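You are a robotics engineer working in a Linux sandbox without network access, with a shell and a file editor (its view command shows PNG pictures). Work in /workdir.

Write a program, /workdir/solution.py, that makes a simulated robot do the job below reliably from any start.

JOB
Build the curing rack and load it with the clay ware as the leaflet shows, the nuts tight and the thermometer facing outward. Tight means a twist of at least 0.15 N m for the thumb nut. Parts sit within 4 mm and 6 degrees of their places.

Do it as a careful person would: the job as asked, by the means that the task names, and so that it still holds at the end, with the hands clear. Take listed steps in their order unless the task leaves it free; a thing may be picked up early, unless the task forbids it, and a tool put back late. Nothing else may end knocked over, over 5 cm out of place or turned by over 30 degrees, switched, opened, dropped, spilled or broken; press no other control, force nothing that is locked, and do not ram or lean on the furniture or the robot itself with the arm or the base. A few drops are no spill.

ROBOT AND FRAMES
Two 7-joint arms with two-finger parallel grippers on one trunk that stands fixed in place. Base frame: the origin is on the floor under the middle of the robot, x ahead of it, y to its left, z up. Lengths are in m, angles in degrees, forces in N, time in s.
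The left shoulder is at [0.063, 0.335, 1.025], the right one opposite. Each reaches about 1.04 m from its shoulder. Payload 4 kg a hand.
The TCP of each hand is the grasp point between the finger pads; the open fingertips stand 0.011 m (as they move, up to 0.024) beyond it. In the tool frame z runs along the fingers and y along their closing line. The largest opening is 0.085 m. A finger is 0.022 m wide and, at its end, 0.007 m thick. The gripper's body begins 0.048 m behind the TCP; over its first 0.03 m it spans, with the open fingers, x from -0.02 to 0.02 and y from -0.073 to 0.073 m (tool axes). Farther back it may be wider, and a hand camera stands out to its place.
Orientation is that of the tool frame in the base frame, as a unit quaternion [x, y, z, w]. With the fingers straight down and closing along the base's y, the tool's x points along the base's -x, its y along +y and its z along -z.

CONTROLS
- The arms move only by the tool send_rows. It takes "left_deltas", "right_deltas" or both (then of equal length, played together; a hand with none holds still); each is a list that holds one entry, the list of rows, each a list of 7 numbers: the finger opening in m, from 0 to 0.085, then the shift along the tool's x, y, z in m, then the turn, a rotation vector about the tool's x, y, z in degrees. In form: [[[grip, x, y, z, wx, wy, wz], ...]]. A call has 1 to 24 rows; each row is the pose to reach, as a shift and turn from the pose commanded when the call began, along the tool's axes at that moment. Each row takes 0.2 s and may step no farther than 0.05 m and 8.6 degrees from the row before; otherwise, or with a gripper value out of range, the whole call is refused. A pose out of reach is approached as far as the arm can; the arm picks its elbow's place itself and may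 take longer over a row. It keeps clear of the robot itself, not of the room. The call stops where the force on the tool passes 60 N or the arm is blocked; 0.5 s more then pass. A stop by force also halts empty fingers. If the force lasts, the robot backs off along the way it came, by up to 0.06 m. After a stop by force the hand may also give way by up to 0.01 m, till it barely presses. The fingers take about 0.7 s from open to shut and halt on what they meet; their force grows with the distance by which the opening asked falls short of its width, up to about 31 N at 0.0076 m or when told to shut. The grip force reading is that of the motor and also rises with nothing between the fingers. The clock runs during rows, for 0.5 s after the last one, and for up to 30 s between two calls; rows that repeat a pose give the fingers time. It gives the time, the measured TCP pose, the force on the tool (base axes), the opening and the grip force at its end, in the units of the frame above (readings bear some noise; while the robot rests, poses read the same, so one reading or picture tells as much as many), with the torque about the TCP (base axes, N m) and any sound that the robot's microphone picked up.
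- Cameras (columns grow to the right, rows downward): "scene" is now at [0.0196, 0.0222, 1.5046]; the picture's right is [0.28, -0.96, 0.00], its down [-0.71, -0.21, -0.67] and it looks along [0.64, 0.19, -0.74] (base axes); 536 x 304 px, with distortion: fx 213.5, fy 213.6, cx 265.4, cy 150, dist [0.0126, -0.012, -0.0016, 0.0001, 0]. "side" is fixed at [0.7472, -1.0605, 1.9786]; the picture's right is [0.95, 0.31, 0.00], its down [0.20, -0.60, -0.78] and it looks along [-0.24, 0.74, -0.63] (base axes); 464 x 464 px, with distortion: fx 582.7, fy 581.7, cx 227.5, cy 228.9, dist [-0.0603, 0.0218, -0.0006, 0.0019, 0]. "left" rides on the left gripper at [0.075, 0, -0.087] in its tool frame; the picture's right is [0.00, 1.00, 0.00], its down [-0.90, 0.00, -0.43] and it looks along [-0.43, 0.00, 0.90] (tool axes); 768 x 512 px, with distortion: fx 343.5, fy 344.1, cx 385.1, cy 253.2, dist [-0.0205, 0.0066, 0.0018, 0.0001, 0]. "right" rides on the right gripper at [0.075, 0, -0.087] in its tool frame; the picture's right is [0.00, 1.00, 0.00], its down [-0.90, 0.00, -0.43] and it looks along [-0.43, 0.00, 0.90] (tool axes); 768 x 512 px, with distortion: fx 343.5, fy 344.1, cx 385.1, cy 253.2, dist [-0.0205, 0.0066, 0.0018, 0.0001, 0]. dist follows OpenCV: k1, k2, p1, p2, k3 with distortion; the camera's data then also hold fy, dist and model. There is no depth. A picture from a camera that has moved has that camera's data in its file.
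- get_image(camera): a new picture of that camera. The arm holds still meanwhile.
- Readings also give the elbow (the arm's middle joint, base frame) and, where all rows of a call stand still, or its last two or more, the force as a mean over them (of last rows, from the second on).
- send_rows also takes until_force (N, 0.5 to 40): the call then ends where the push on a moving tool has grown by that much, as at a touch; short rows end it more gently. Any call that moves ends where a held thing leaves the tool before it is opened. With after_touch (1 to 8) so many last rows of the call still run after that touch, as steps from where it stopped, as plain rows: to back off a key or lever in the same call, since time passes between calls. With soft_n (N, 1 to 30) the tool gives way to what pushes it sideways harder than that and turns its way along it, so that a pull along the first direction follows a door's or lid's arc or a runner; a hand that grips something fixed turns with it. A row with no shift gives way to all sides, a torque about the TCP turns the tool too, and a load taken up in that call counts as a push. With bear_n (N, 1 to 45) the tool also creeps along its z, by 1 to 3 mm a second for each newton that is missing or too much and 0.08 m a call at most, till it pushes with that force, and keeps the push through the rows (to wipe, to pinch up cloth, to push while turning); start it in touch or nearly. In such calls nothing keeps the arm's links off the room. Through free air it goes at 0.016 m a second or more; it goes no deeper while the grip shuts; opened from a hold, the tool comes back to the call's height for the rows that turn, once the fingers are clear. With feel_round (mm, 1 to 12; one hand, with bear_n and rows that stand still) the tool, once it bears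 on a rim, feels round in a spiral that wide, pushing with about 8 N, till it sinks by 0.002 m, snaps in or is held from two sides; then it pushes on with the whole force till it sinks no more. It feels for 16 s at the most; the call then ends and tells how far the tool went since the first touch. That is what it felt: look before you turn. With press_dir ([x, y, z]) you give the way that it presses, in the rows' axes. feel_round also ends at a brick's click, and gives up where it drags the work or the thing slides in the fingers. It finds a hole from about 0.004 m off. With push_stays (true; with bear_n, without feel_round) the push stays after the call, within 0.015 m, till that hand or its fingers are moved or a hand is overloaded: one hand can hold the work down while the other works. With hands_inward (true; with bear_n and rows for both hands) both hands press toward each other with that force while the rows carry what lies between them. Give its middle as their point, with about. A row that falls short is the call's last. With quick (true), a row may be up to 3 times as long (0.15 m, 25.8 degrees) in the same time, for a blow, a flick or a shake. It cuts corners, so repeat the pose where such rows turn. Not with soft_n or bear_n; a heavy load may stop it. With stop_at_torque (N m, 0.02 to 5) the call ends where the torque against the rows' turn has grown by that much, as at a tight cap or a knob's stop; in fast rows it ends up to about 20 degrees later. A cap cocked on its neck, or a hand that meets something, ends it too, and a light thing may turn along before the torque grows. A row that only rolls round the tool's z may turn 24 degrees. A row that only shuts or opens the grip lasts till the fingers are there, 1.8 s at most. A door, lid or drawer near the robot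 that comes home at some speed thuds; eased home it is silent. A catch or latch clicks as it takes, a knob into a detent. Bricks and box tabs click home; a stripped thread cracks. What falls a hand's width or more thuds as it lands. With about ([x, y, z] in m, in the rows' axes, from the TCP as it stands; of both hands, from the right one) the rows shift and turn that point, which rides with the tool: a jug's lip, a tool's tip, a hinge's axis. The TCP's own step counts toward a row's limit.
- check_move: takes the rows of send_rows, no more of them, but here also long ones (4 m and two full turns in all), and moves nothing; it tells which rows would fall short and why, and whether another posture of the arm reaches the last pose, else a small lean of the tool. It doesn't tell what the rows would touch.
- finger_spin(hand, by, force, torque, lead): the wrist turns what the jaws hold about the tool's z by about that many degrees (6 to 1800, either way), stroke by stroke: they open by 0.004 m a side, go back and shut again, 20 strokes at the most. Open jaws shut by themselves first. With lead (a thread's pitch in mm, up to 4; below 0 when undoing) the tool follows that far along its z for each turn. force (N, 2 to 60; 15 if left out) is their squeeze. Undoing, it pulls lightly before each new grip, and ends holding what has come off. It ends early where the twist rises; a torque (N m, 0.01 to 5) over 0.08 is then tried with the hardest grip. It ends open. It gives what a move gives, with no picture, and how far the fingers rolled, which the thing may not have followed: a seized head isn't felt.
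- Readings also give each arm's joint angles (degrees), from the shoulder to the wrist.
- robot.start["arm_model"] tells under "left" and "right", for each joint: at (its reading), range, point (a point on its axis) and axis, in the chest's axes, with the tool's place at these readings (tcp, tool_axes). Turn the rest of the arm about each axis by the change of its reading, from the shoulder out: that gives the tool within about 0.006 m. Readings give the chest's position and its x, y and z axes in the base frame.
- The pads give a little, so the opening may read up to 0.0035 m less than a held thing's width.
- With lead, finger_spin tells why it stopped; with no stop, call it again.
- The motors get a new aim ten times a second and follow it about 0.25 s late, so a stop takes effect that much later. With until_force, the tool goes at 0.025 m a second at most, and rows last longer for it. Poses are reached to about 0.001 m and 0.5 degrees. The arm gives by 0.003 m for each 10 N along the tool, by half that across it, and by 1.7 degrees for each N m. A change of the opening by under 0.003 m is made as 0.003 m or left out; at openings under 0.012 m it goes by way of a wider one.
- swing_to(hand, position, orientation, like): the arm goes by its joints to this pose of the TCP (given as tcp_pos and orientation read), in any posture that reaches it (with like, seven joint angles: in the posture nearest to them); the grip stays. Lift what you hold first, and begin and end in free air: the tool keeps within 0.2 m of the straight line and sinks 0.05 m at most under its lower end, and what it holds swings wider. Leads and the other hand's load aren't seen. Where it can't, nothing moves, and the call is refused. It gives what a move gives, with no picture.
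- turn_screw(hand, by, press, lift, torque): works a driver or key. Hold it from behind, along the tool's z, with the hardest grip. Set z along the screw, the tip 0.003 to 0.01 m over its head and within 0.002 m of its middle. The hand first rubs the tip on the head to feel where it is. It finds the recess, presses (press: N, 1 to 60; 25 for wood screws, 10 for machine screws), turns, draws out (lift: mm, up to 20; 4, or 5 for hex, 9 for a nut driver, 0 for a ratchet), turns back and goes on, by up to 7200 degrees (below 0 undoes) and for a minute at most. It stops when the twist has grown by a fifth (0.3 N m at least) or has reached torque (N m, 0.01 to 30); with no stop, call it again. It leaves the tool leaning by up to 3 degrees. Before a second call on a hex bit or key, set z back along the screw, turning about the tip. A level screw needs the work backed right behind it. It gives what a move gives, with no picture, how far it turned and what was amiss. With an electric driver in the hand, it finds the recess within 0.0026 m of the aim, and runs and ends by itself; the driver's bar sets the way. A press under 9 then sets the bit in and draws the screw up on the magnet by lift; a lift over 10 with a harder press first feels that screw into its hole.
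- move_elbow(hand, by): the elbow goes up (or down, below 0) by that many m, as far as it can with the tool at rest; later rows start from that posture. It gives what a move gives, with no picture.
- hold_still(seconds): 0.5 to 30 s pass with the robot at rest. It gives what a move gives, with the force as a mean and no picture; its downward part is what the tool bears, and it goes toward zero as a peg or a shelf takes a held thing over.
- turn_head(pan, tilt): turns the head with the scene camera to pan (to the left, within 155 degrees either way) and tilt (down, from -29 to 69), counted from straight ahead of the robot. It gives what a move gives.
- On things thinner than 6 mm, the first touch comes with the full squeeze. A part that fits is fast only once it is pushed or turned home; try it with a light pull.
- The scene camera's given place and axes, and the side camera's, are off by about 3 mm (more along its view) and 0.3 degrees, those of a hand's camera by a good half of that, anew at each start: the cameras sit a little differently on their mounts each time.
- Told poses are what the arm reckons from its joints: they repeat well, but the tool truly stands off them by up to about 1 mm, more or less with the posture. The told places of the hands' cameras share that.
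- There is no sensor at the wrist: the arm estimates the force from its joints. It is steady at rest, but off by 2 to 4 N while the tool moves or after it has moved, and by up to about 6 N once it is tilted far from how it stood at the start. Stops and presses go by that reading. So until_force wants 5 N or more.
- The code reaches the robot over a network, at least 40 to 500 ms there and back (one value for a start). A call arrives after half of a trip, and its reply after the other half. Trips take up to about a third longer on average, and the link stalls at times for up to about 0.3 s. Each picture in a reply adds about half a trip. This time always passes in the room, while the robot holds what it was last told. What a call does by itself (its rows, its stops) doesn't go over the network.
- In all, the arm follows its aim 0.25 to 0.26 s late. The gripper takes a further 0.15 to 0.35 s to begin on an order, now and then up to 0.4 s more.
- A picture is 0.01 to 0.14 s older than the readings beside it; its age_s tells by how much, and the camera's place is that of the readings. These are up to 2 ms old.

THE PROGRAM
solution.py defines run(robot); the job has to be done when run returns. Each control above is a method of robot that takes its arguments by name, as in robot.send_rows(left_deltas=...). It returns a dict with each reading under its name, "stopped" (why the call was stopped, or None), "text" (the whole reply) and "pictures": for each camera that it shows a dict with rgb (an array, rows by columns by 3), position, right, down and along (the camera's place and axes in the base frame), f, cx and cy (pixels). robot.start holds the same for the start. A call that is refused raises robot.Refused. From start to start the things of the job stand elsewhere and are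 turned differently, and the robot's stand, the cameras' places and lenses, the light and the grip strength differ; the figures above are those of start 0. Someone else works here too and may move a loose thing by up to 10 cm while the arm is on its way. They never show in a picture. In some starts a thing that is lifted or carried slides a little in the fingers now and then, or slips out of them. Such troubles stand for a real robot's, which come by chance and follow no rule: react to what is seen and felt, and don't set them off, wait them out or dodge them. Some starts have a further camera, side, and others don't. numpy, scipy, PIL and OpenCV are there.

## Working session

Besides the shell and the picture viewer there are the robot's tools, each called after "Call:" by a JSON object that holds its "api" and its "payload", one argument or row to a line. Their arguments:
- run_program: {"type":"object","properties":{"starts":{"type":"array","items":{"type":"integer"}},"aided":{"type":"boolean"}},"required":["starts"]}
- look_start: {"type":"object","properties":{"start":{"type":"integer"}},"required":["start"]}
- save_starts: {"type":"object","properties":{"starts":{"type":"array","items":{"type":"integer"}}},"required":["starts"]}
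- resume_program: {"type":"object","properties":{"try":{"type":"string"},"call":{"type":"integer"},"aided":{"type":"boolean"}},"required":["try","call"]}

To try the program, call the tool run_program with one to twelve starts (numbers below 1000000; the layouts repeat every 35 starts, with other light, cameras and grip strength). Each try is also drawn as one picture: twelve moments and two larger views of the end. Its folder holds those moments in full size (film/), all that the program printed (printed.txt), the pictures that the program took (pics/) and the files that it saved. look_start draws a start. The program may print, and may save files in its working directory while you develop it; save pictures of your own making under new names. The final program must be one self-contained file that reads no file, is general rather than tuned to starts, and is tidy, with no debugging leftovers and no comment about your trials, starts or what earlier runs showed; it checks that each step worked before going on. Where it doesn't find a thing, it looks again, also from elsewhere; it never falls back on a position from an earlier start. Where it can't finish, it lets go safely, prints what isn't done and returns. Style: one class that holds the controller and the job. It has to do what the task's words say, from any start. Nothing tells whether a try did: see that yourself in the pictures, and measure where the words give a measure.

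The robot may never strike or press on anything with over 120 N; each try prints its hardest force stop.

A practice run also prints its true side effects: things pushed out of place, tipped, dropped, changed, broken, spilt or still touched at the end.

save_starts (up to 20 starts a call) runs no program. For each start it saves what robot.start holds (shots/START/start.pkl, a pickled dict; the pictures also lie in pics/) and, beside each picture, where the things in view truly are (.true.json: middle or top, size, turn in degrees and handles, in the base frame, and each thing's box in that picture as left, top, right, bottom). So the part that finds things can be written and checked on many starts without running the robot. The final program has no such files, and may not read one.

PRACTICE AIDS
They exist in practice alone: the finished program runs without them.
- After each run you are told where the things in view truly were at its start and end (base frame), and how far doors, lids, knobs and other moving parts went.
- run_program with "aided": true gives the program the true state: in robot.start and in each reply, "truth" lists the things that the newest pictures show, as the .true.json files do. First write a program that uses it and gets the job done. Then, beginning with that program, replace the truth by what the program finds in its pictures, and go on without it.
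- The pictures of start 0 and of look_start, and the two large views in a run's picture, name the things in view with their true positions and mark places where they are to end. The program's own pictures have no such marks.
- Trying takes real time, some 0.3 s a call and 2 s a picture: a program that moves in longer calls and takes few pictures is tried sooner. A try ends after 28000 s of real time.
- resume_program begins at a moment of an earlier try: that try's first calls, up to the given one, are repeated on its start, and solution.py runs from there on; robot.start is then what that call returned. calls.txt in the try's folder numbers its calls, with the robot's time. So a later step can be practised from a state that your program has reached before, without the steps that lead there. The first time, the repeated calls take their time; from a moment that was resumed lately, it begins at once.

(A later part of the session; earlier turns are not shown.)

```bash
cd /workdir; cat src/p2.py
```

```text
# ------------------------------------------------------------------- pictures


def make_view(picture, opening=None, mount=np.eye(4)):
    """A picture, undistorted, with its projection; for a hand's camera also the hand at this opening."""
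    told = shift(*picture["position"])
    told[:3, :3] = Rotation.from_matrix(np.array([picture["right"], picture["down"], picture["along"]]).T).as_matrix()
    lens = np.array([[picture["f"], 0, picture["cx"]], [0, picture.get("fy", picture["f"]), picture["cy"]], [0, 0, 1]])
    rgb = np.ascontiguousarray(picture["rgb"][..., :3], np.float32)
    maps = cv2.initUndistortRectifyMap(lens, np.array(picture.get("dist", [0] * 5), float), None, lens,
                                       rgb.shape[1::-1], cv2.CV_32FC1)
    rgb = cv2.GaussianBlur(cv2.remap(rgb, *maps, cv2.INTER_CUBIC, borderMode=cv2.BORDER_REPLICATE), (0, 0), 0.7)
    view = Record(rgb=np.maximum(rgb, 0), lens=lens, projection=lens @ inverse(told @ mount)[:3],
                  eye=(told @ mount)[:3, 3], tool=told @ inverse(CAMERA), maps={})
    view.dx, view.dy = (cv2.Sobel(view.rgb, -1, i, 1 - i, scale=0.125) for i in (1, 0))
    view.hand = [] if opening is None else [thing(hand_kind(round(opening * 1000)), view.tool)]
    view.clear = uncovered(view, view.hand)
    return view


def project(view, points):
    image = points @ view.projection[:, :3].T + view.projection[:, 3]
    return image[..., :2] / np.maximum(image[..., 2:], 0.005)


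def sample(image, pixels):
    """Values of an image at a two-dimensional array of pixels; zero outside it."""
    return cv2.remap(image, np.clip(pixels, -9, 9999).astype(np.float32), None, cv2.INTER_LINEAR)


def uncovered(view, parts):
    """The mask of the pixels that none of the parts covers."""
    mask = np.zeros(view.rgb.shape[:2], np.uint8)
    mask[4:-4, 4:-4] = 1
    for part in parts:
        for piece in part.kind.solids:
            outline = cv2.convexHull(project(view, carry(part.pose, piece.points)).clip(-9999, 9999).astype(np.int32))
            cv2.fillConvexPoly(mask, outline, 0)
            cv2.polylines(mask, [outline], True, 0, 9)
    return mask


def camera_mount(views):
    """How a hand's camera sits off its told place, from the edges of the open fingers."""
    edges = np.vstack([np.c_[np.linspace(a, b, 49)[np.linspace(1, 47, n).round().astype(int)],
                             np.tile(np.subtract(b, a), (n, 1))] for a, b, n in FINGER_EDGES]) / 1000
    edges = np.vstack([edges, edges * [1, -1, 1, -1, 1, -1]])
    spread = np.array([0.001, 0.001, 0.002, 0.09, 0.09, 0.09, 0.3])

    def mount(x):
        return shift(*x[:3]) @ turn(*x[3:6])

    def pixels(x, ahead=0.0):
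        image = carry(inverse(CAMERA @ mount(x)), edges[:, :3] + ahead * edges[:, 3:]) @ views[0].lens.T
        return image[:, :2] / image[:, 2:]

    def rises(view, x, steps):
        places = pixels(x)[:, None] + steps[:, None] * normals[:, None]
        return sample(view.dx, places).mean(2) * normals[:, :1] + sample(view.dy, places).mean(2) * normals[:, 1:]

    x, rows = np.zeros(7), np.arange(len(edges))
    normals = (pixels(x, 0.01) - pixels(x))[:, ::-1] * [1, -1]
    normals /= norm(normals)[:, None]
    slopes = np.stack([((pixels(1e-4 * way) - pixels(x)) * normals).sum(1) / 1e-4 for way in np.eye(7)[:3]])
    profiles = np.mean([rises(view, x, np.arange(-40, 40.1, 0.5)).clip(0, 10) for view in views], 0)
    grid = np.array(list(itertools.product(*[np.arange(-r, r + 0.1, 0.4) / 1000 for r in (5, 5, 8)])))
    x[:3] = grid[profiles[rows, (2 * (grid @ slopes + 40)).round().astype(int).clip(0, 160)].sum(1).argmax()]
    for reach in (2.5, 1.5):
        steps, start = np.arange(-reach - 0.5, reach + 0.6, 0.5), pixels(x)
        profiles = np.array([rises(view, x, steps) for view in views])
        best = profiles[..., 1:-1].argmax(2) + 1
        a, b, c = (np.take_along_axis(profiles, best[..., None] + i, 2)[..., 0] for i in (-1, 0, 1))
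        offsets, sure = steps[best] + 0.25 * (a - c) / np.minimum(a - 2 * b + c, -1e-6), (b > 2.5) & (b >= a) & (b >= c)
        x = least_squares(lambda y: np.r_[(((pixels(y) - start) * normals).sum(1) + y[6] - offsets)[sure],
                                          np.tile(0.1 * y / spread, 40 * len(views))],
                          x, loss="cauchy", f_scale=0.4, x_scale=spread).x
    return mount(x)


def hidden(eye, points, part, margin=0.0):
    """Which points the part, grown by the margin, hides from the eye."""
    def nearby(body):
        along = np.clip(((body.middle - local) * sight).sum(1) / (sight * sight).sum(1), 0, 1)
        return np.flatnonzero(norm(local + along[:, None] * sight - body.middle) < body.radius + abs(margin))

    back = inverse(part.pose)
    local = carry(back, points)
    sight = carry(back, eye) - local
    near, found = nearby(part.kind), np.zeros(len(points), bool)
    if len(near):
        normals, offsets = part.kind.planes[:, :3].T, part.kind.planes[:, 3] - margin
        rate = sight[near] @ normals + 1e-12
        cross = -(local[near] @ normals + offsets) / rate
        enter = np.maximum.reduceat(np.where(rate < 0, cross, 0), part.kind.first_planes, 1).clip(0)
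        found[near] = (enter < np.minimum.reduceat(np.where(rate > 0, cross, 1), part.kind.first_planes, 1)).any(1)
    return found


def silhouette(view, points, count):
    """Evenly spaced points of the outline of a convex cloud, each with the outline's direction."""
    pixels = project(view, points).astype(np.float32)
    order = cv2.convexHull(pixels, returnPoints=False)[:, 0]
    order = np.r_[order, order[0]]
    length = np.r_[0, np.cumsum(norm(np.diff(pixels[order], axis=0)))]
    count = int(np.clip(min(length[-1] / 4, norm(np.diff(points[order], axis=0)).sum() / 0.0025), 8, count))
    steps = ((np.arange(count) + 0.5) * length[-1] / count + [[0], [-1.5], [1.5]]) % (length[-1] + 1e-6)
    here, before, after = np.stack([np.interp(steps, length, points[order, i]) for i in range(3)], 2)
    return np.hstack([here, (after - before) / (norm(after - before)[:, None] + 1e-12)])


def visible_edges(view, parts, others=None):
    """Points on the parts' edges that the camera sees, and the edges' normals in the picture.

    With others given, what these, the hand and the picture's border hide is left out as well."""
    edges = []
    for part in parts:
        edges.append(np.hstack([carry(part.pose, part.kind.edges[:, :3]), part.kind.edges[:, 3:] @ part.pose[:3, :3].T]))
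        edges += [silhouette(view, carry(part.pose, piece.skin), 64) for piece in part.kind.solids if piece.skin is not None]
    edges = np.vstack(edges)
    points = edges[:, :3]
    pixels = project(view, points)
    along = project(view, points + 1e-4 * edges[:, 3:]) - pixels
    seen = norm(along) > 0.02 * 1e-4 * view.lens[0, 0] / norm(points - view.eye)
    blockers = [(part, -0.0005) for part in parts]
    if others is not None:
        seen &= ((pixels > 5) & (pixels < np.array(view.rgb.shape[1::-1]) - 6)).all(1)
        blockers += [(part, 0.001) for part in view.hand + others]
    for part, margin in blockers:
        if seen.any():
            seen[seen] = ~hidden(view.eye, points[seen], part, margin)
    along = along[seen] / norm(along[seen])[:, None]
    return points[seen], np.c_[along[:, 1], -along[:, 0]]


def nearest_edges(view, points, normals, reach):
    """For each point, how many pixels along its normal the best picture edge lies, and its strength."""
    steps = np.arange(-reach - 0.5, reach + 0.6, 0.5)
    pixels = project(view, points)[:, None] + steps[:, None] * normals[:, None]
    dx, dy = sample(view.dx, pixels), sample(view.dy, pixels)
    nx, ny = normals[:, 0, None, None], normals[:, 1, None, None]
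    across, aside = norm(dx * nx + dy * ny), norm(dy * nx - dx * ny)
    inner = across[:, 1:-1]
    peak = (inner >= across[:, 2:]) & (inner > across[:, :-2]) & (aside[:, 1:-1] < 0.6 * inner)
    merit = peak * np.sqrt(inner) * np.exp(-(steps[1:-1] / reach) ** 2)
    rows, best = np.arange(len(points)), merit.argmax(1) + 1
    a, b, c = (across[rows, best + i] for i in (-1, 0, 1))
    return steps[best] + 0.25 * (a - c) / np.minimum(a - 2 * b + c, -1e-6), b * peak.any(1)


def fit(views, parts, others, freedom, reaches=(5, 3, 2, 2), pivot=None, focus=1.0, start=np.eye(4)):
    """Moves the parts as one body onto the pictures' edges, beginning with the motion start.

    freedom is the likely size of the shift along and the turn about each axis of the pivot; edges farther from
    it than focus count less. Returns the motion, its quality (0 to about 2) and the share of edges in view."""
    def equations(view, reach):
        points, normals = visible_edges(view, moved(parts, motion), others)
        if len(points) < 8:
            return np.zeros((0, 8))
        offsets, strength = nearest_edges(view, points, normals, reach)
        pixels, arms = project(view, points), points - centre
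        ways = [pivot[:3, i] for i in range(3)] + [np.cross(pivot[:3, i], arms) for i in range(3)]
        slopes = np.stack([((project(view, points + 1e-5 * way) - pixels) * normals).sum(1) for way in ways], 1)
        return np.c_[slopes * scale / 1e-5, offsets, np.minimum(strength / 8, 1) / (1 + (norm(arms) / focus) ** 2)]

    def rating(view):
        group = moved(parts, motion)
        points, normals = visible_edges(view, group, others)
        if len(points) < 8:
            return 0.0, 0.0
        offsets, strength = nearest_edges(view, points, normals, 2)
        match = np.mean(np.minimum(strength / 4, 1) * (abs(offsets) < 1.2))
        likeness = scan(view, group[0], points, normals, np.zeros((1, 3)), 1.5)[0]
        return match + likeness, len(points) / max(len(visible_edges(view, group)[0]), 1)

    pivot = shift(*carry(start, middle_of(parts[0]))[0]) if pivot is None else pivot
    scale = np.r_[freedom[:3], np.radians(freedom[3:])]
    total, motion = np.zeros(6), start
    for reach in reaches:
        centre = carry(motion @ inverse(start), pivot[:3, 3])
        rows = np.vstack([equations(view, reach) for view in views])
        if not len(rows):
            break
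        slopes, offsets, trust, step = rows[:, :6], rows[:, 6], rows[:, 7], np.zeros(6)
        for spread in (reach, reach / 2, reach / 4, reach / 4):
            weights = trust / (1 + ((offsets - slopes @ step) / spread) ** 2)
            step = np.linalg.solve(slopes.T @ (slopes * weights[:, None]) + np.eye(6), slopes.T @ (weights * offsets) - total)
        total += step
        motion = pivot @ shift(*(total * scale)[:3]) @ turn(*np.degrees(total * scale)[3:]) @ inverse(pivot) @ start
    quality, share = np.mean([rating(view) for view in views], 0)
    return Record(motion=motion, quality=quality, share=share)


def best_of(results):
    return max(results, key=lambda result: result.quality)


def direction_map(view, blur):
    """Edge directions as doubled angles, so that texture averages out; and where the view is clear."""
    if blur not in view.maps:
        xx, yy, xy = ((a * b) @ np.ones(3, np.float32) for a, b in
                      ((view.dx, view.dx), (view.dy, view.dy), (view.dx, view.dy)))
        weight = view.clear / (xx + yy + 30)
        layers = cv2.merge([(xx - yy) * weight, 2 * xy * weight, view.clear.astype(np.float32)])
        view.maps[blur] = cv2.GaussianBlur(layers, (0, 0), blur)
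    return view.maps[blur]


def tint_map(view, tint):
    """How well each pixel has the tint (0 to 1) against the picture's usual colour; and where the view is clear."""
    if tint not in view.maps:
        logs = np.log(view.rgb + 6)
        red, green, blue = cv2.split(logs - np.median(logs[::4, ::4][view.clear[::4, ::4] > 0], axis=0).astype(np.float32))
        value = {"dark": (-0.5 - green) / 0.5,
                 "blue": (blue - red - 0.45) / 0.3,
                 "brass": (green - blue - 0.3) / 0.3,
                 "steel": np.minimum((blue - red + 0.15) / 0.4, (green + 0.8) / 0.3)}[tint]
        view.maps[tint] = cv2.merge([np.clip(value, 0, 1) * view.clear, view.clear.astype(np.float32)])
    return view.maps[tint]


def scan(view, part, points, normals, offsets, blur):
    """How well the picture shows these edges, and the part's tint within its outline, at each of the offsets."""
    moves = (view.projection[:, :3] @ offsets.T).astype(np.float32)[:, None]

    def values(image, places):
        u, v, w = (view.projection[:, :3] @ places.T + view.projection[:, 3:]).astype(np.float32)[..., None] + moves
        w = 1 / np.maximum(w, 0.02)
        return cv2.remap(image, u * w, v * w, cv2.INTER_LINEAR)

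    found, (nx, ny) = values(direction_map(view, blur), points), normals.T.astype(np.float32)
    score = (nx * nx - ny * ny) @ found[..., 0] + 2 * nx * ny @ found[..., 1]
    score /= np.maximum(found[..., 2].sum(0), 0.6 * len(points))
    for piece in part.kind.solids:
        if piece.tint:
            middle = carry(part.pose, piece.middle)
            spokes = silhouette(view, carry(part.pose, piece.points), 12)[:, :3] - middle
            sums = [values(tint_map(view, piece.tint), middle + length * spokes).sum(0).T
                    for length in (0.7, 1.15 + 0.004 / norm(spokes)[:, None])]
            inside, outside = (tinted / np.maximum(clear, 0.4 * len(spokes)) for tinted, clear in sums)
            score += 0.6 * (inside - outside) - 1.5 * np.maximum(0.35 - inside, 0) * (part.kind is NUT)
    return score


def sightings(view, parts, guesses, half, count, blur, others=None, mask=None, plane=np.eye(4)):
    """The most promising motions of the parts in a square of the plane, up to half its side from the guessed ones.

    What the others hide is left out. With a mask, only places count where the part's middle falls on it."""
    part = parts[0]
    stride = 1.5 * blur * max(view.eye[2] - carry(guesses[0], middle_of(part))[0, 2], 0.08) / view.lens[0, 0]
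    steps = np.linspace(-half, half, 1 + 2 * int(np.ceil(half / stride)))
    offsets = np.stack(np.meshgrid(steps, steps), -1).reshape(-1, 2) @ plane[:3, :2].T
    peaks = []
    for guess in guesses:
        group, scores = moved(parts, guess), np.zeros(len(offsets), np.float32)
        usable = scores == 0 if mask is None else sample(mask, project(view, middle_of(group[0]) + offsets)[None])[0] > 0
        points, normals = visible_edges(view, group, others) if usable.any() else ((), ())
        if len(points):
            few = np.linspace(0, len(points) - 1, min(len(points), 50 if mask is not None else 400)).astype(int)
            scores[usable] = scan(view, group[0], points[few], normals[few], offsets[usable], blur)
            scores *= scores == cv2.dilate(scores.reshape(len(steps), -1), np.ones((5, 5))).ravel()
            peaks += [(scores[i], shift(*offsets[i]) @ guess) for i in np.argsort(-scores)[:3] if scores[i] > 0]
    kept = []
    for _, motion in sorted(peaks, key=lambda peak: -peak[0]):
        points = carry(motion @ part.pose, part.kind.points)
        if all(norm(points - other).max() > 3 * stride for _, other in kept):
            kept.append((motion, points))
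            if len(kept) == count:
                break
    return [motion for motion, _ in kept]


def is_large(part):
    return part.kind.radius > 0.1


def yaw_step(part):
    """How finely the part's turn about the upright has to be searched; zero where it can't be seen."""
    if part.kind.symmetry == ROUND and abs(part.pose[2, 2]) > 0.8:
        return 0.0
    return 4.0 if is_large(part) else 15.0


def locate(view, parts, others, half=0.01, sweep=0.0, start=np.eye(4)):
    """Finds parts that lie within half of where start puts them, turned about the upright by no more than sweep."""
    def search(start, half, step, count, blur, reaches):
        seen = visible_edges(view, moved(parts, start), others)[0]
        pivot = shift(*np.vstack([seen, carry(start, middle_of(parts[0]))]).mean(0))
        guesses = [pivot @ turn(z=i * step) @ inverse(pivot) @ start for i in range(-count, count + 1)]
        results = [fit([view], parts, others, [0.004, 0.004, 0.0007, 0, 0, step], reaches, pivot, start=guess)
                   for guess in [start] + sightings(view, parts, guesses, half, 4, blur, others)]
        return max(results, key=lambda one: one.quality - 0.3 * norm((one.motion @ inverse(start) @ pivot - pivot)[:3, 3]) / half)

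    step = yaw_step(parts[0])
    count = int(sweep / step) if step else 0
    if not is_large(parts[0]):
        return search(start, half, step, count, 1.5, (4, 3, 2))
    return search(search(start, half, step, count, 4.0, (6, 4, 3, 2)).motion, 0.007, 1.0, 3, 1.0, (3, 2, 2))


def find(views, parts, known, number, backdrop=()):
    """Searches the views for like groups of parts, given as one rests at the origin. Returns rated motions.

    Places are left out where known things are seen, except those of the backdrop's kinds."""
    part, large = parts[0], is_large(parts[0])
    period = 360 / part.kind.symmetry if abs(part.pose[2, 2]) > 0.8 else 360
    yaws = np.arange(0, period, yaw_step(part) * (1 if large else 1.5)) if yaw_step(part) else [0]
    half = 0.5 if large else 0.05
    tiles = [(0.5, 0.1)] if large else list(itertools.product(np.arange(0.25, 0.9, 0.1), np.arange(-0.6, 0.8, 0.1)))
    rough = []
    for view in views:
        mask = uncovered(view, view.hand + [other for other in known if all(other.kind is not one for one in backdrop)])
        shown = [tile for tile in tiles if large or mask_meets(view, mask, middle_of(part) + (*tile, 0), half)]
        guesses = [shift(*tile) @ turn(z=yaw) for tile in shown for yaw in yaws]
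        for guess in sightings(view, parts, guesses, half, 4 if large else 10, 4.0 if large else 1.5, mask=mask) if shown else []:
            result = fit([view], parts, known, [0.004, 0.004, 0, 0, 0, yaw_step(part)], (6, 4, 2) if large else (3, 2), start=guess)
            rough.append((result.quality * min(2 * result.share, 1), result.motion))
    rated = []
    for _, guess in apart(rough, part, 0.01)[:2 * number + 3]:
        results = [locate(view, parts, known, 0.008, min(period / 2, 8 if large else 45), guess) for view in views
                   if mask_meets(view, view.clear, carry(guess, middle_of(part))[0], 0)]
        results = [result for result in results if result.share > 0.5]
        if results:
            rated.append((sum(result.quality for result in results) / (len(results) + 0.2), best_of(results).motion))
    return apart(rated, part, part.kind.radius * 0.6)


def find_leaflet(scene, views):
    """The leaflet's stand as the head sees it, measured more closely where a hand's view shows enough of it."""
    leaflet = [thing(LEAFLET, shift(z=COUNTER))]
    guesses = [shift(0.6, 0.1) @ turn(z=yaw) for yaw in range(-20, 21, 4)]
    motion = best_of(locate(scene, leaflet, [], 0.03, 4, guess)
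                     for guess in sightings(scene, leaflet, guesses, 0.3, 8, 4.0)).motion
    for view in views:
        result = fit([view], leaflet, [], [0.008, 0.008, 0, 0, 0, 1.5], (12, 8, 4, 2), start=motion)
        if result.share > 0.2 and result.quality > 1.2:
            motion = result.motion
    return moved(leaflet, motion)


def mask_meets(view, mask, middle, half):
    """Whether some of a level square around the middle falls on the mask."""
    points = middle + np.array(list(itertools.product((-half, 0, half), (-half, 0, half), (0,))))
    return sample(mask, project(view, points)[None]).any()


def apart(rated, part, distance):
    """The rated motions, best first, without those that put the part near a better one."""
    kept = []
    for rating, motion in sorted(rated, key=lambda pair: -pair[0]):
        if all(norm(carry(motion - other, middle_of(part)))[0] > distance for _, other in kept):
            kept.append((rating, motion))
    return kept


def turned_to(part, turned):
    """The motion that gives the part this turn and leaves the middle of its main body in place."""
    middle = part.kind.solids[0].middle
    return shift(*carry(part.pose, middle)[0]) @ turned @ shift(*-middle) @ inverse(part.pose)


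def at_rest(views, parts, others, levels, tumbled=False):
    """Measures parts that rest near their poses: upright on one of the levels, else aslant or fallen.

    A part that may have tumbled is also tried end for end, a round one with its axis in all directions."""
    def standing(level):
        upright = turned_to(part, turn(z=heading(part.pose)))
        rise = level - (upright @ part.pose)[2, 3]
        result = locate(view, parts, others, half, sweep, shift(*(sight * rise / sight[2])) @ upright)
        if len(views) == 1:
            return result
        return fit(views, parts, others, [0.002, 0.002, 0.0007, 0, 0, sweep / 4], start=result.motion)

    def leaning(start, spread=8):
        """A nut's underside has faint edges, which is allowed for."""
        result = fit(views, parts, others, [0.005, 0.005, 0.005, spread, spread, sweep and spread], (6, 5, 4, 3, 2, 2),
                     start @ part.pose @ shift(*part.kind.middle), start=start)
        eyes = carry(inverse(result.motion @ part.pose), [view.eye for view in views])
        result.quality += 0.18 * (part.kind is NUT) * np.mean(eyes[:, 2] < -0.2 * norm(eyes))
        return result

    part, view, half = parts[0], views[-1], 0.028 if tumbled and len(views) == 1 else 0.012
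    sight, sweep = middle_of(part) - view.eye, yaw_step(thing(part.kind, np.eye(4)))
    fallen = [leaning(start) for start in (np.eye(4), locate(view, parts, others, half, yaw_step(part)).motion)] \
        if is_fallen(part) else []
    if fallen and not tumbled:
        return best_of(fallen)
    upright = best_of(standing(level) for level in levels)
    if part.kind.holder and not fallen:
        return upright
    free = best_of(fallen or [leaning(upright.motion), leaning(np.eye(4))])
    if tumbled and (fallen or not sweep):
        rough = moved(parts, best_of([upright, free]).motion)[0]
        turns = [turn(*rotation_vector(rough.pose)) @ flip for flip in (turn(x=180), turn(y=180))] if sweep else \
            [turn(z=yaw) @ turn(y=tilt) for tilt, step in zip(range(0, 181, 30), (360, 60, 36, 30, 36, 60, 360))
             for yaw in range(0, 360, step)]
        free = best_of([free] + [leaning(turned_to(rough, one) @ rough.pose @ inverse(part.pose), 12) for one in turns])
        free = best_of([free, leaning(free.motion)])
    lean = np.radians(angle_between((free.motion @ part.pose)[:3, 2], UP)) * part.kind.radius
    plain = lean > (0.004 if len(views) > 1 or is_large(part) else 0.007)
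    return free if plain and free.quality > upright.quality + 0.05 else upright


def dial_side(view, part):
    """1 if the thermometer's face lies as its pose says, -1 if on the other side, 0 if the view can't tell."""
    def grey(radius):
        return sample(view.rgb, project(view, circle(radius, disc)[:, :3])[None])[0].mean(1)

    eye = carry(inverse(part.pose @ DIAL), view.eye)[0]
    disc = part.pose @ DIAL @ shift(z=0.007 * np.sign(eye[2]))
    if norm(eye) > 0.3 or abs(eye[2]) < 0.45 * norm(eye) or not sample(view.clear, project(view, disc[None, None, :3, 3])).all():
        return 0
    hub = min(grey(radius).min() for radius in (0.0005, 0.0015, 0.0025)) < 0.85 * np.median(grey(0.007))
    return int(np.sign(eye[2])) * (1 if hub else -1)


def in_hand(view, part):
    """Measures a held part, which may have slid from the pose in which it was taken. Returns the motion."""
    def merit(result):
        return result.quality - min(25 * norm(carry(result.motion - np.eye(4), carry(part.pose, part.kind.points))).max(), 0.3)

    pivot = view.tool @ shift(z=fingertip(part.kind.width) - 0.01)
    firm = fit([view], [part], [], [0.0006, 0.0004, 0.0006, 0.3, 0.7, 0.3], (4, 3, 2, 2), pivot)
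    pitches = [pivot @ turn(y=pitch) @ inverse(pivot) for pitch in ((0, -3, 3) if is_large(part) else (0, -5, 5, -10, 10, -16, 16))]
    slips = pitches + sightings(view, [part], pitches, 0.014, 12, 1.5, [], plane=view.tool @ turn(x=90))
    loose = max((fit([view], [part], [], [0.002, 0.0004, 0.002, 0.5, 3, 1], (8, 5, 3, 2, 2), pivot, start=slip)
                 for slip in slips), key=merit)
    return (loose if is_large(part) or merit(loose) > merit(firm) + 0.16 else firm).motion


def stem_swing(view, part):
    """How far a held thermometer has rolled between the pads, which only its stem shows. Returns the motion."""
    pivot = part.pose @ DIAL
    result = best_of(fit([view], [thing(STEM, part.pose)], [thing(CASE, part.pose)], [0, 0, 0, 1.5, 0, 2], (3, 2, 2), pivot,
                         start=pivot @ turn(z=roll) @ inverse(pivot)) for roll in range(-12, 13, 3))
    return result.motion if result.quality > 0.8 else np.eye(4)
```

```bash
cd /workdir; cat src/p3.py; cat dev/hooks.py
```

```text
# ----------------------------------------------------------------------- arms

SIDES = {"left": 1, "right": -1}
REACH, UPPER_ARM, FOREARM, BEND = 0.722, 0.4208, 0.3143, 112


def wrist_of(hand, tool):
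    """The way from the shoulder to the wrist."""
    return tool[:3, 3] - 0.3095 * tool[:3, 2] - (0.06, 0.33 * SIDES[hand], 1.025)


def bearing(vector):
    return np.degrees(np.arctan2(vector[1], vector[0]))


def tilt_of(tool):
    return angle_between(tool[:3, 2], -UP)


def joint_angles(hand, tool):
    """The arm's joint angles for a tool pose, with the elbow up."""
    wrist, side = wrist_of(hand, tool), SIDES[hand]
    elbow = np.arccos(np.clip((wrist @ wrist - UPPER_ARM ** 2 - FOREARM ** 2) / (2 * UPPER_ARM * FOREARM), -1, 1))
    lean = np.arccos(wrist[2] / norm(wrist)) - np.arctan2(FOREARM * np.sin(elbow), UPPER_ARM + FOREARM * np.cos(elbow))
    rest = (turn(z=bearing(wrist)) @ turn(y=np.degrees(lean + elbow))).T @ tool
    return np.degrees([-side * np.radians(bearing(wrist)), lean, 0, elbow, side * np.arctan2(rest[1, 2], rest[0, 2]),
                       np.arccos(np.clip(rest[2, 2], -1, 1)), side * np.arctan2(-rest[2, 1], rest[2, 0])])


def strain(hand, tool):
    """How awkward a tool pose is for the arm; infinite where it is out of range."""
    wrist, tilt = wrist_of(hand, tool), tilt_of(tool)
    if not 0.36 < norm(wrist) < REACH or tilt > 62:
        return np.inf
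    bend, roll = np.abs(joint_angles(hand, tool)[5:])
    if bend > BEND or roll > 160:
        return np.inf
    near_trunk = wrist[0] < 0.2 and wrist[1] * SIDES[hand] < -0.3
    return (max(norm(wrist) - 0.64, 0) / 0.08) ** 2 + (roll / 160) ** 4 + (tilt / 45) ** 2 + 3 * near_trunk


def within_reach(hand, tool):
    """The pose, drawn level toward the shoulder as far as the arm's length and the wrist's bend demand."""
    for _ in range(20):
        wrist = wrist_of(hand, tool)
        excess = max(norm(wrist) - REACH - 0.004, 0.0015 * (joint_angles(hand, tool)[5] - BEND - 1.5))
        if excess < 0.0005:
            break
        tool = shift(*(-excess * wrist[:2] / norm(wrist[:2]))) @ tool
    return tool


def tilt_and_yaw(hand, tool):
    """Splits a tool's turn into a tilt and a yaw that is counted within the last joint's range."""
    axis = np.cross(-UP, tool[:3, 2])
    tilt = axis / (norm(axis) + 1e-12) * tilt_of(tool)
    ahead = bearing(wrist_of(hand, tool))
    return np.r_[tilt, ahead + (heading(turn(*-tilt) @ tool @ DOWN) - ahead) % 360]


def glide(hand, start, goal, stride=0.03):
    """Poses along a straight way on which the last joint stays within its range."""
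    a, b = (np.r_[pose[:3, 3], tilt_and_yaw(hand, pose)] for pose in (start, goal))
    count = int(np.ceil(max(norm(b[:3] - a[:3]) / stride, norm(b[3:] - a[3:]) / 6.5, 1)))
    return [shift(*p[:3]) @ turn(*p[3:6]) @ turn(z=p[6]) @ DOWN for p in np.linspace(a, b, count + 1)[1:]]


def gap(a, b):
    """A lower bound of the distance between two parts."""
    def beyond(one, other):
        points = carry(inverse(other.pose) @ one.pose, one.kind.points)
        heights = np.minimum.reduceat(points @ other.kind.planes[:, :3].T + other.kind.planes[:, 3], one.kind.first_points)
        return np.maximum.reduceat(heights, other.kind.first_planes, 1)

    rough = norm(middle_of(a) - middle_of(b)) - a.kind.radius - b.kind.radius
    return rough if rough > 0.02 else np.maximum(beyond(a, b), beyond(b, a).T).min()


def clearance(body, obstacles):
    return min([1.0] + [gap(a, b) for a in body for b in obstacles])


def lowest(part):
    return carry(part.pose, part.kind.points)[:, 2].min()


def hand_body(opening):
    return [thing(hand_kind(round(opening * 1000)), np.eye(4)), thing(WRIST, np.eye(4))]


def crowding(tool, kind_of, obstacles, least=0.0015):
    """How tight the hand stands among the obstacles around a part of this kind; infinite if it would touch."""
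    body = moved(hand_body(kind_of.opening), tool)
    room = min(clearance(body[:1], obstacles), clearance(body[1:], obstacles) - 0.006, lowest(body[1]) - BOARD)
    return np.inf if room < least else (max(0.01 - room, 0) / 0.008) ** 2


def blindness(tool, spot, radius, obstacles):
    """How much of the near side of a level circle around the spot the obstacles hide from the hand's camera."""
    eye = (tool @ CAMERA)[:3, 3]
    points = spot + radius * np.array([turn(z=bearing(eye - spot) + angle)[:3, 0] for angle in (-50, 0, 50)])
    return np.any([hidden(eye, points, other) for other in obstacles], 0).mean()


def is_overhung(tool, body, obstacles):
    """Whether the body would meet the deck if it rose from here."""
    decks = [other for other in obstacles if is_large(other) and lowest(other) > tool[2, 3]]
    return bool(decks) and any(clearance(moved(body, shift(z=z) @ tool), decks) < 0.002 for z in np.arange(0.015, 0.13, 0.015))


def stand_off(tool, body, distance, obstacles):
    """The tool drawn away by the distance: upward, or back along itself and out from under the deck."""
    if not is_overhung(tool, body, obstacles):
        return shift(z=distance) @ tool
    backed = [tool @ shift(z=-distance - more) for more in (0.01, 0.04, 0.07)]
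    return next((pose for pose in backed if not is_overhung(pose, body, obstacles)), backed[-1])


def has_way_out(hand, tool, kind_of, obstacles):
    body = hand_body(kind_of.opening)
    if not is_overhung(tool, body, obstacles):
        return True
    hover = stand_off(tool, body, kind_of.hover, obstacles)
    return not is_overhung(hover, body, obstacles) and all(
        strain(hand, pose) + crowding(pose, kind_of, obstacles) < np.inf for pose in glide(hand, tool, hover, 0.02))


def easiest(hand, tools, kind_of, spot, obstacles, surcharges=0):
    """The cost and the index of the best of these tool poses for taking or leaving a part at the spot."""
    strains = np.add(surcharges, [max(strain(hand, tool), strain(hand, shift(z=kind_of.hover) @ tool)) for tool in tools])
    best = (np.inf, 0)
    for i in np.argsort(strains):
        if strains[i] >= best[0]:
            break
        cost = strains[i] + crowding(tools[i], kind_of, obstacles)
        if cost < best[0] and has_way_out(hand, tools[i], kind_of, obstacles):
            best = min(best, (cost + 1.5 * blindness(tools[i], spot + (kind_of.entry + 0.002) * UP, kind_of.width / 2, obstacles), i))
    return best


def grasp_on(part, grip):
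    """The tool pose of a grip on the part, raised so that the fingertips clear what the part rests on."""
    tool = part.pose @ grip
    fingers = thing(hand_kind(round(part.kind.width * 1000)), tool)
    floor = part.pose[2, 3] if part.pose[2, 2] > 0.99 else lowest(part)
    return shift(z=max(floor + part.kind.spare - lowest(fingers), 0)) @ tool


def plan_strokes(hand, stud, grip, obstacles):
    """The best clockwise stroke of the hand about a nut on a stud: its cost, its first yaw and its length."""
    if tilt_of(grip) > 32:
        return np.inf, 0, 0
    yaws = np.arange(0, -360, -10)
    tools = [stud @ shift(z=-THREAD) @ turn(z=yaw) @ grip for yaw in yaws]
    costs = [strain(hand, tool) for tool in tools]
    costs = 2 * [cost if cost == np.inf else cost + crowding(tool, NUT, obstacles) for cost, tool in zip(costs, tools)]
    return min((max(costs[i:i + steps + 1]) + 90 / steps - 5 + 3 * (tilt_of(grip) > 4), yaws[i], 10 * steps)
               for i in range(36) for steps in range(9, 19))


def plan_release(hand, kind_of, grip, goal, obstacles, onto_stud=False):
    """The cost of leaving a part in this grip at the goal, and the best of its like positions there."""
    if onto_stud:
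        cost, yaw, _ = plan_strokes(hand, goal, grip, obstacles)
        return cost, turn(z=yaw)
    cost, i = easiest(hand, [goal @ spin @ grip for spin in kind_of.spins], kind_of, goal[:3, 3], obstacles)
    return cost, kind_of.spins[i]


def plan_transfer(part, goal, obstacles, failed, onto_stud=False):
    """The easiest way for one hand to take the part and leave it at the goal, shunning grasps that have failed.

    Where no full grip is possible, a shallower one is taken."""
    def surcharge(grip, grasp):
        off_centre = abs((inverse(part.pose @ grip) @ grasp)[1, 3]) > 0.002
        return np.inf if off_centre else 2.0 * sum(
            other is hand and norm((tool - grasp)[:3, 3]) < 0.02 and norm(rotation_vector(inverse(tool) @ grasp)) < 25
            for other, tool in failed)

    kind_of, best = part.kind, Record(cost=np.inf)
    for shallower in (0, 0.004):
        for hand, one in itertools.product(SIDES, kind_of.grips):
            grips = [spin @ one @ shift(z=-shallower) for spin in kind_of.spins]
            grips = [grip for grip in grips if (part.pose @ grip)[2, 2] < -0.46]
            grasps = [grasp_on(part, grip) for grip in grips]
            cost, i = easiest(hand, grasps, kind_of, part.pose[:3, 3], obstacles, list(map(surcharge, grips, grasps)))
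            if cost < best.cost:
                more, spin = plan_release(hand, kind_of, inverse(part.pose) @ grasps[i], goal, obstacles, onto_stud)
                if cost + more < best.cost:
                    best = Record(cost=cost + more, hand=hand, grip=grips[i], spin=spin, goal=goal)
        if best.cost < np.inf:
            break
    return best


def plan_relay(part, goal, spots, obstacles, failed):
    """The first transfer on the part's way to the goal, which may lead over free spots, to change hands or grips."""
    def leg(start, end):
        return plan_transfer(thing(part.kind, start), end, obstacles, failed, part.kind is NUT and end is goal)

    best = leg(part.pose, goal)
    total = best.cost
    for spot in spots:
        if total < (4 if spot is spots[0] else 12):
            break
        standing = 1 + leg(spot, goal).cost
        stops = [spot @ turn(z=yaw) @ shift(*(-part.kind.middle[2] * pose[:2, 2])) @ pose
                 for pose in part.kind.lying for yaw in range(0, 360, 45) if is_fallen(part) and abs(pose[2, 2]) < 0.5]
        for stop in [spot] + [one for one in stops if norm(carry(one - part.pose, part.kind.points)).max() > 0.01]:
            first = leg(part.pose, stop)
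            if first.cost + 1 < total:
                rest = standing if stop is spot else 1 + min(leg(stop, goal).cost, leg(stop, spot).cost + standing)
                if first.cost + rest < total:
                    total, best = first.cost + rest, first
    return best


def route(hand, start, goal, body, obstacles, low):
    """A way from start to goal that climbs no higher than the obstacles demand. Gives its least room and its poses.

    A low way, for a load, stays down as long as it can and may go round in front of the obstacles."""
    def at(pose, height, back=0.0):
        return shift(-np.clip(pose[0, 3] - 0.33, 0, back), 0, height - pose[2, 3]) @ pose

    def headway(pose):
        """The room at the lowest clear height over a pose of the track, and that height."""
        best = (-np.inf, floor)
        for height in np.arange(floor, max(floor + 0.01, 1.26), 0.015):
            tool = within_reach(hand, at(pose, height))
            parts = moved(body, tool)
            room = min(clearance(parts, obstacles), min(map(lowest, parts)) - BOARD + 0.003)
            best = max(best, (room if norm(wrist_of(hand, tool)) > 0.33 else -1.0, height))
            if best[0] > 0.012:
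                break
        return best

    floor, ways = (min if low else max)(start[2, 3], goal[2, 3]), []
    for back in (0, 0.08, 0.16):
        corners = [at(start, floor), at(start, floor, back), at(goal, floor, back), at(goal, floor)]
        track = corners[:1] + [pose for a, b in zip(corners, corners[1:]) if not np.allclose(a, b) for pose in glide(hand, a, b)]
        rooms, heights = zip((1.0, start[2, 3]), *map(headway, track[1:-1]), (1.0, goal[2, 3]))
        heights = np.minimum(np.maximum.accumulate(heights), np.maximum.accumulate(heights[::-1])[::-1])
        heights = np.max([heights, np.r_[heights[1:], 0], np.r_[0, heights[:-1]]], 0)
        path = [within_reach(hand, at(pose, height)) for pose, height in zip(track, heights)]
        ways.append((min(*rooms, 0.012), -np.sum(heights - COUNTER), path))
        if ways[-1][0] == 0.012 and (not low or len(track) < 5):
            break
    room, _, path = max(ways, key=lambda way: way[:2])
    return room, path


def honeycomb(rings, spacing, yaw):
    """Level offsets in so many rings, from the middle outward; those along the yaw come first."""
    steps = range(rings, -rings - 1, -1)
    places = [(i + j / 2, 0.866 * j, 0) for i in steps for j in steps if abs(i + j) <= rings]
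    return spacing * carry(turn(z=yaw), sorted(places, key=lambda place: np.hypot(place[0], 1.1 * place[1])))


def overlook(x, y, height=1.33):
    """The tool pose whose camera looks straight down from here."""
    return shift(x, y, height) @ turn(z=-90) @ turn(x=180) @ inverse(CAMERA)


def viewpoints(hand, part):
    """Tool poses all around a part, from which the hand's camera sees it closely."""
    middle, distance = middle_of(part), 0.07 + min(part.kind.radius, 0.1)
    outward = bearing(wrist_of(hand, shift(*middle) @ DOWN))
    return [shift(*middle) @ turn(z=outward) @ turn(y=-lean) @ turn(z=yaw) @ shift(z=distance) @ DOWN
            for lean in (0, 20, 40) for yaw in range(0, 360, 20)]


def aloft(hand, tool):
    """The pose raised above everything on the counter."""
    return within_reach(hand, shift(z=max(1.2 - tool[2, 3], 0)) @ tool)


def parking(hand):
    return shift(0.45, 0.6 * SIDES[hand], 1.2) @ turn(z=180 + 35 * SIDES[hand]) @ DOWN


def place_of(seat):
    return seat.host.pose @ seat.offset




# ---- development hooks
import pickle, time, traceback
np.set_printoptions(precision=4, suppress=True, linewidth=200)
LOG = open("log.txt", "w", buffering=1)
NAMES = {'pan': 'blue oven pan', 'pot': 'little clay pot', 'beaker': 'clay beaker', 'post': 'square post', 'deck': 'upper deck', 'nut': 'thumb nut', 'thermometer': 'oven thermometer'}
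DEV = Record(truth=[], pics=0, calls=0, depth=0, t0=time.process_time(), job=None, stop=None)
def say(*a):
    print(f"{DEV.job.state['clock']:7.1f} c{DEV.calls:<4d}" + ' ' * DEV.depth, *a, file=LOG)
def brief(p):
    m = middle_of(p)
    return f"{p.kind.name}({m[0]:.4f},{m[1]:.4f},{m[2]:.4f} y{heading(p.pose):.1f} t{angle_between(p.pose[:3, 2], UP):.1f})"
def versus(p):
    L = [t for t in DEV.truth if t['name'] == NAMES.get(p.kind.name)]
    if not L:
        return brief(p)
    t = min(L, key=lambda t: norm(middle_of(p) - t['centre']))
    e = (middle_of(p) - t['centre']) * 1000
    per = 360 / p.kind.symmetry
    return brief(p) + f" err[{e[0]:.1f},{e[1]:.1f},{e[2]:.1f}" + (f" y{(heading(p.pose) - t['yaw'] + per / 2) % per - per / 2:.1f}" if per > 20 else '') + f" T{t['tilt']}]"
def wrap(name, show=None):
    inner = getattr(Job, name)
    def outer(self, *a, **k):
        DEV.job = self
        if show is None:
            say(name, *[brief(x) if hasattr(x, 'pose') else x for x in a if hasattr(x, 'pose') or isinstance(x, str)])
        DEV.depth += 1
        try:
            r = inner(self, *a, **k)
        except Exception as e:
            DEV.depth -= 1
            if not getattr(e, 'told', 0):
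                say('!!', name, repr(e)); e.told = 1
            raise
        DEV.depth -= 1
        if show:
            text = show(self, r, *a, **k)
            if text: say(name, text)
        return r
    setattr(Job, name, outer)
def show_order(self, r, control, **k):
    DEV.calls += 1
    hand = k.get('hand') or ('left' if 'left_deltas' in k else 'right')
    opts = ' '.join(f"{a[:8]}={b}" for a, b in k.items() if not a.endswith('deltas') and a not in ('position', 'orientation', 'like', 'press_dir'))
    heard = self.state.pop('heard', None)
    if (opts and control != 'swing_to') or r or heard:
        s = self.state
        r = r and r.split(':', 1)[-1].split(';')[0][:50]
        return f"{opts} ->{r} {heard or ''} z{s[hand + '_tcp_pos'][2]} F{s[hand + '_ft_force']} w{s[hand + '_width']}"
def picture(self, camera):
    r = self.robot.get_image(camera=camera)
    DEV.calls += 1; DEV.pics += 1
    old, DEV.truth = DEV.truth, r.get('truth', [])
    p = r['pictures'][camera]
    cv2.imwrite(f"v{DEV.pics:03d}.jpg", p['rgb'][..., 2::-1], [cv2.IMWRITE_JPEG_QUALITY, 98, cv2.IMWRITE_JPEG_SAMPLING_FACTOR, cv2.IMWRITE_JPEG_SAMPLING_FACTOR_444])
    index = {id(t): i for i, t in enumerate(self.things)}
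    pickle.dump(dict(pic={k: v for k, v in p.items() if k != 'rgb'}, truth=DEV.truth, camera=camera, call=DEV.calls, mount=self.mount.get(camera),
                     state={k: v for k, v in self.state.items() if k not in ('pictures', 'text', 'truth')}, **snapshot(self)), open(f"v{DEV.pics:03d}.pkl", 'wb'))
    return p
def snapshot(self):
    index = {id(t): i for i, t in enumerate(self.things)}
    return dict(things=[([n for n, k in globals().items() if k is t.kind][0], t.pose, index.get(id(t.base))) for t in self.things],
                seats=[(s.kind.name.upper(), index[id(s.host)], s.offset, index.get(id(s.part)), {k: v for k, v in vars(s).items() if k in ('done', 'hand', 'grip', 'stroke', 'top')}) for s in self.seats],
                mounts=self.mount, opening=self.opening,
                load=self.load and (index[id(self.load.part)], self.load.hand, self.load.grip, self.load.first_grip, self.load.origin))
Job.picture = picture
_fit = fit
def fit(*a, **k):
    r = _fit(*a, **k); DEV.fits.append(r)
    return r
DEV.fits = []
def _keep(name):
    inner = globals()[name]
    def outer(*a, **k):
        DEV.fits = []
        r = inner(*a, **k); setattr(DEV, name, r); setattr(DEV, name + '_fits', DEV.fits)
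        return r
    globals()[name] = outer
for name in ('at_rest', 'locate', 'in_hand', 'dial_side'):
    _keep(name)
for name in ('pick', 'set_down', 'seek', 'empty_hand', 'inspect', 'check_neighbours', 'review', 'return_to_nut'):
    wrap(name)
wrap('order', show_order)
wrap('survey', lambda self, r: ' '.join(brief(p) for p in self.things if p.kind.name in ('pan', 'deck', 'leaflet', 'thermometer')))
wrap('examine', lambda self, r, views, part, *a, **k: f"v{DEV.pics}x{len(views)} {'' if r else 'NOT '}{versus(part)} q{DEV.at_rest.quality:.2f} s{DEV.at_rest.share:.2f}" + (f" dial{getattr(DEV, 'dial_side', '')}" if part.kind is THERMOMETER else ''))
wrap('measure_seat', lambda self, r, view, seat: f"v{DEV.pics} {'' if r else 'NOT '}{versus(seat.host)} q{DEV.locate.quality:.2f}")
wrap('measure_load', lambda self, r, view: f"v{DEV.pics} {'SLID ' if DEV.in_hand is not DEV.in_hand_fits[0].motion else ''}{versus(self.load.part)} q{DEV.in_hand_fits[0].quality:.2f}/{max(f.quality for f in DEV.in_hand_fits):.2f} in{((inverse(self.load.grip) @ np.r_[self.load.part.kind.middle, 1])[:3] * 1000).round(1)}")
wrap('drive', lambda self, r, hand, goal: not r and f"MISS {hand} {(inverse(self.tool(hand)) @ goal)[:3, 3].round(3)} j{self.state[hand + '_joint angles']}")
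wrap('next_move', lambda self, r, seat: f"{r[1].hand} cost{r[1].cost:.1f} pitch{np.degrees(np.arctan2(r[1].grip[2, 0], -r[1].grip[2, 2])):.0f} {'direct' if r[2] else brief(thing(r[0].kind, r[1].goal))}")
wrap('candidates', lambda self, r, view, part: f"v{DEV.pics} " + ' '.join(f"{q:.2f}" + brief(thing(part.kind, p)) for q, p in sorted(r, key=lambda x: -x[0])[:4]))
wrap('look_at', lambda self, r, part, *a: r is None and f"NONE {brief(part)}")
wrap('centre_on', lambda self, r, seat: f"v{DEV.pics} {versus(seat.part)} sunk{(seat.top - seat.part.pose[2, 3]) * 1000:.1f} q{max(f.quality for f in DEV.fits[-4:]):.2f}")
wrap('lift', lambda self, r, part, hand, grasp, error: f"v{DEV.pics} e{(error[:3, 3] * 1000).round(1)} w{self.state[hand + '_width']} F{self.state[hand + '_gripper_force']} tilt{angle_between(grasp[:3, 2], -UP):.0f} {hand}")
def show_fill(self, r, seat):
    pickle.dump(snapshot(self), open(f"s{DEV.calls:04d}.pkl", 'wb'))
    return f"{'SEATED' if seat.done else 'OPEN'} {seat.kind.name} cpu {time.process_time() - DEV.t0:.0f}"
wrap('fill', show_fill)
_run = run
def run(robot):
    try:
        _run(robot)
    except Exception:
        print(traceback.format_exc()[-1500:]); print(traceback.format_exc(), file=LOG)
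    print('end', DEV.job.state['clock'], 'pics', DEV.pics, 'cpu', round(time.process_time() - DEV.t0))
```

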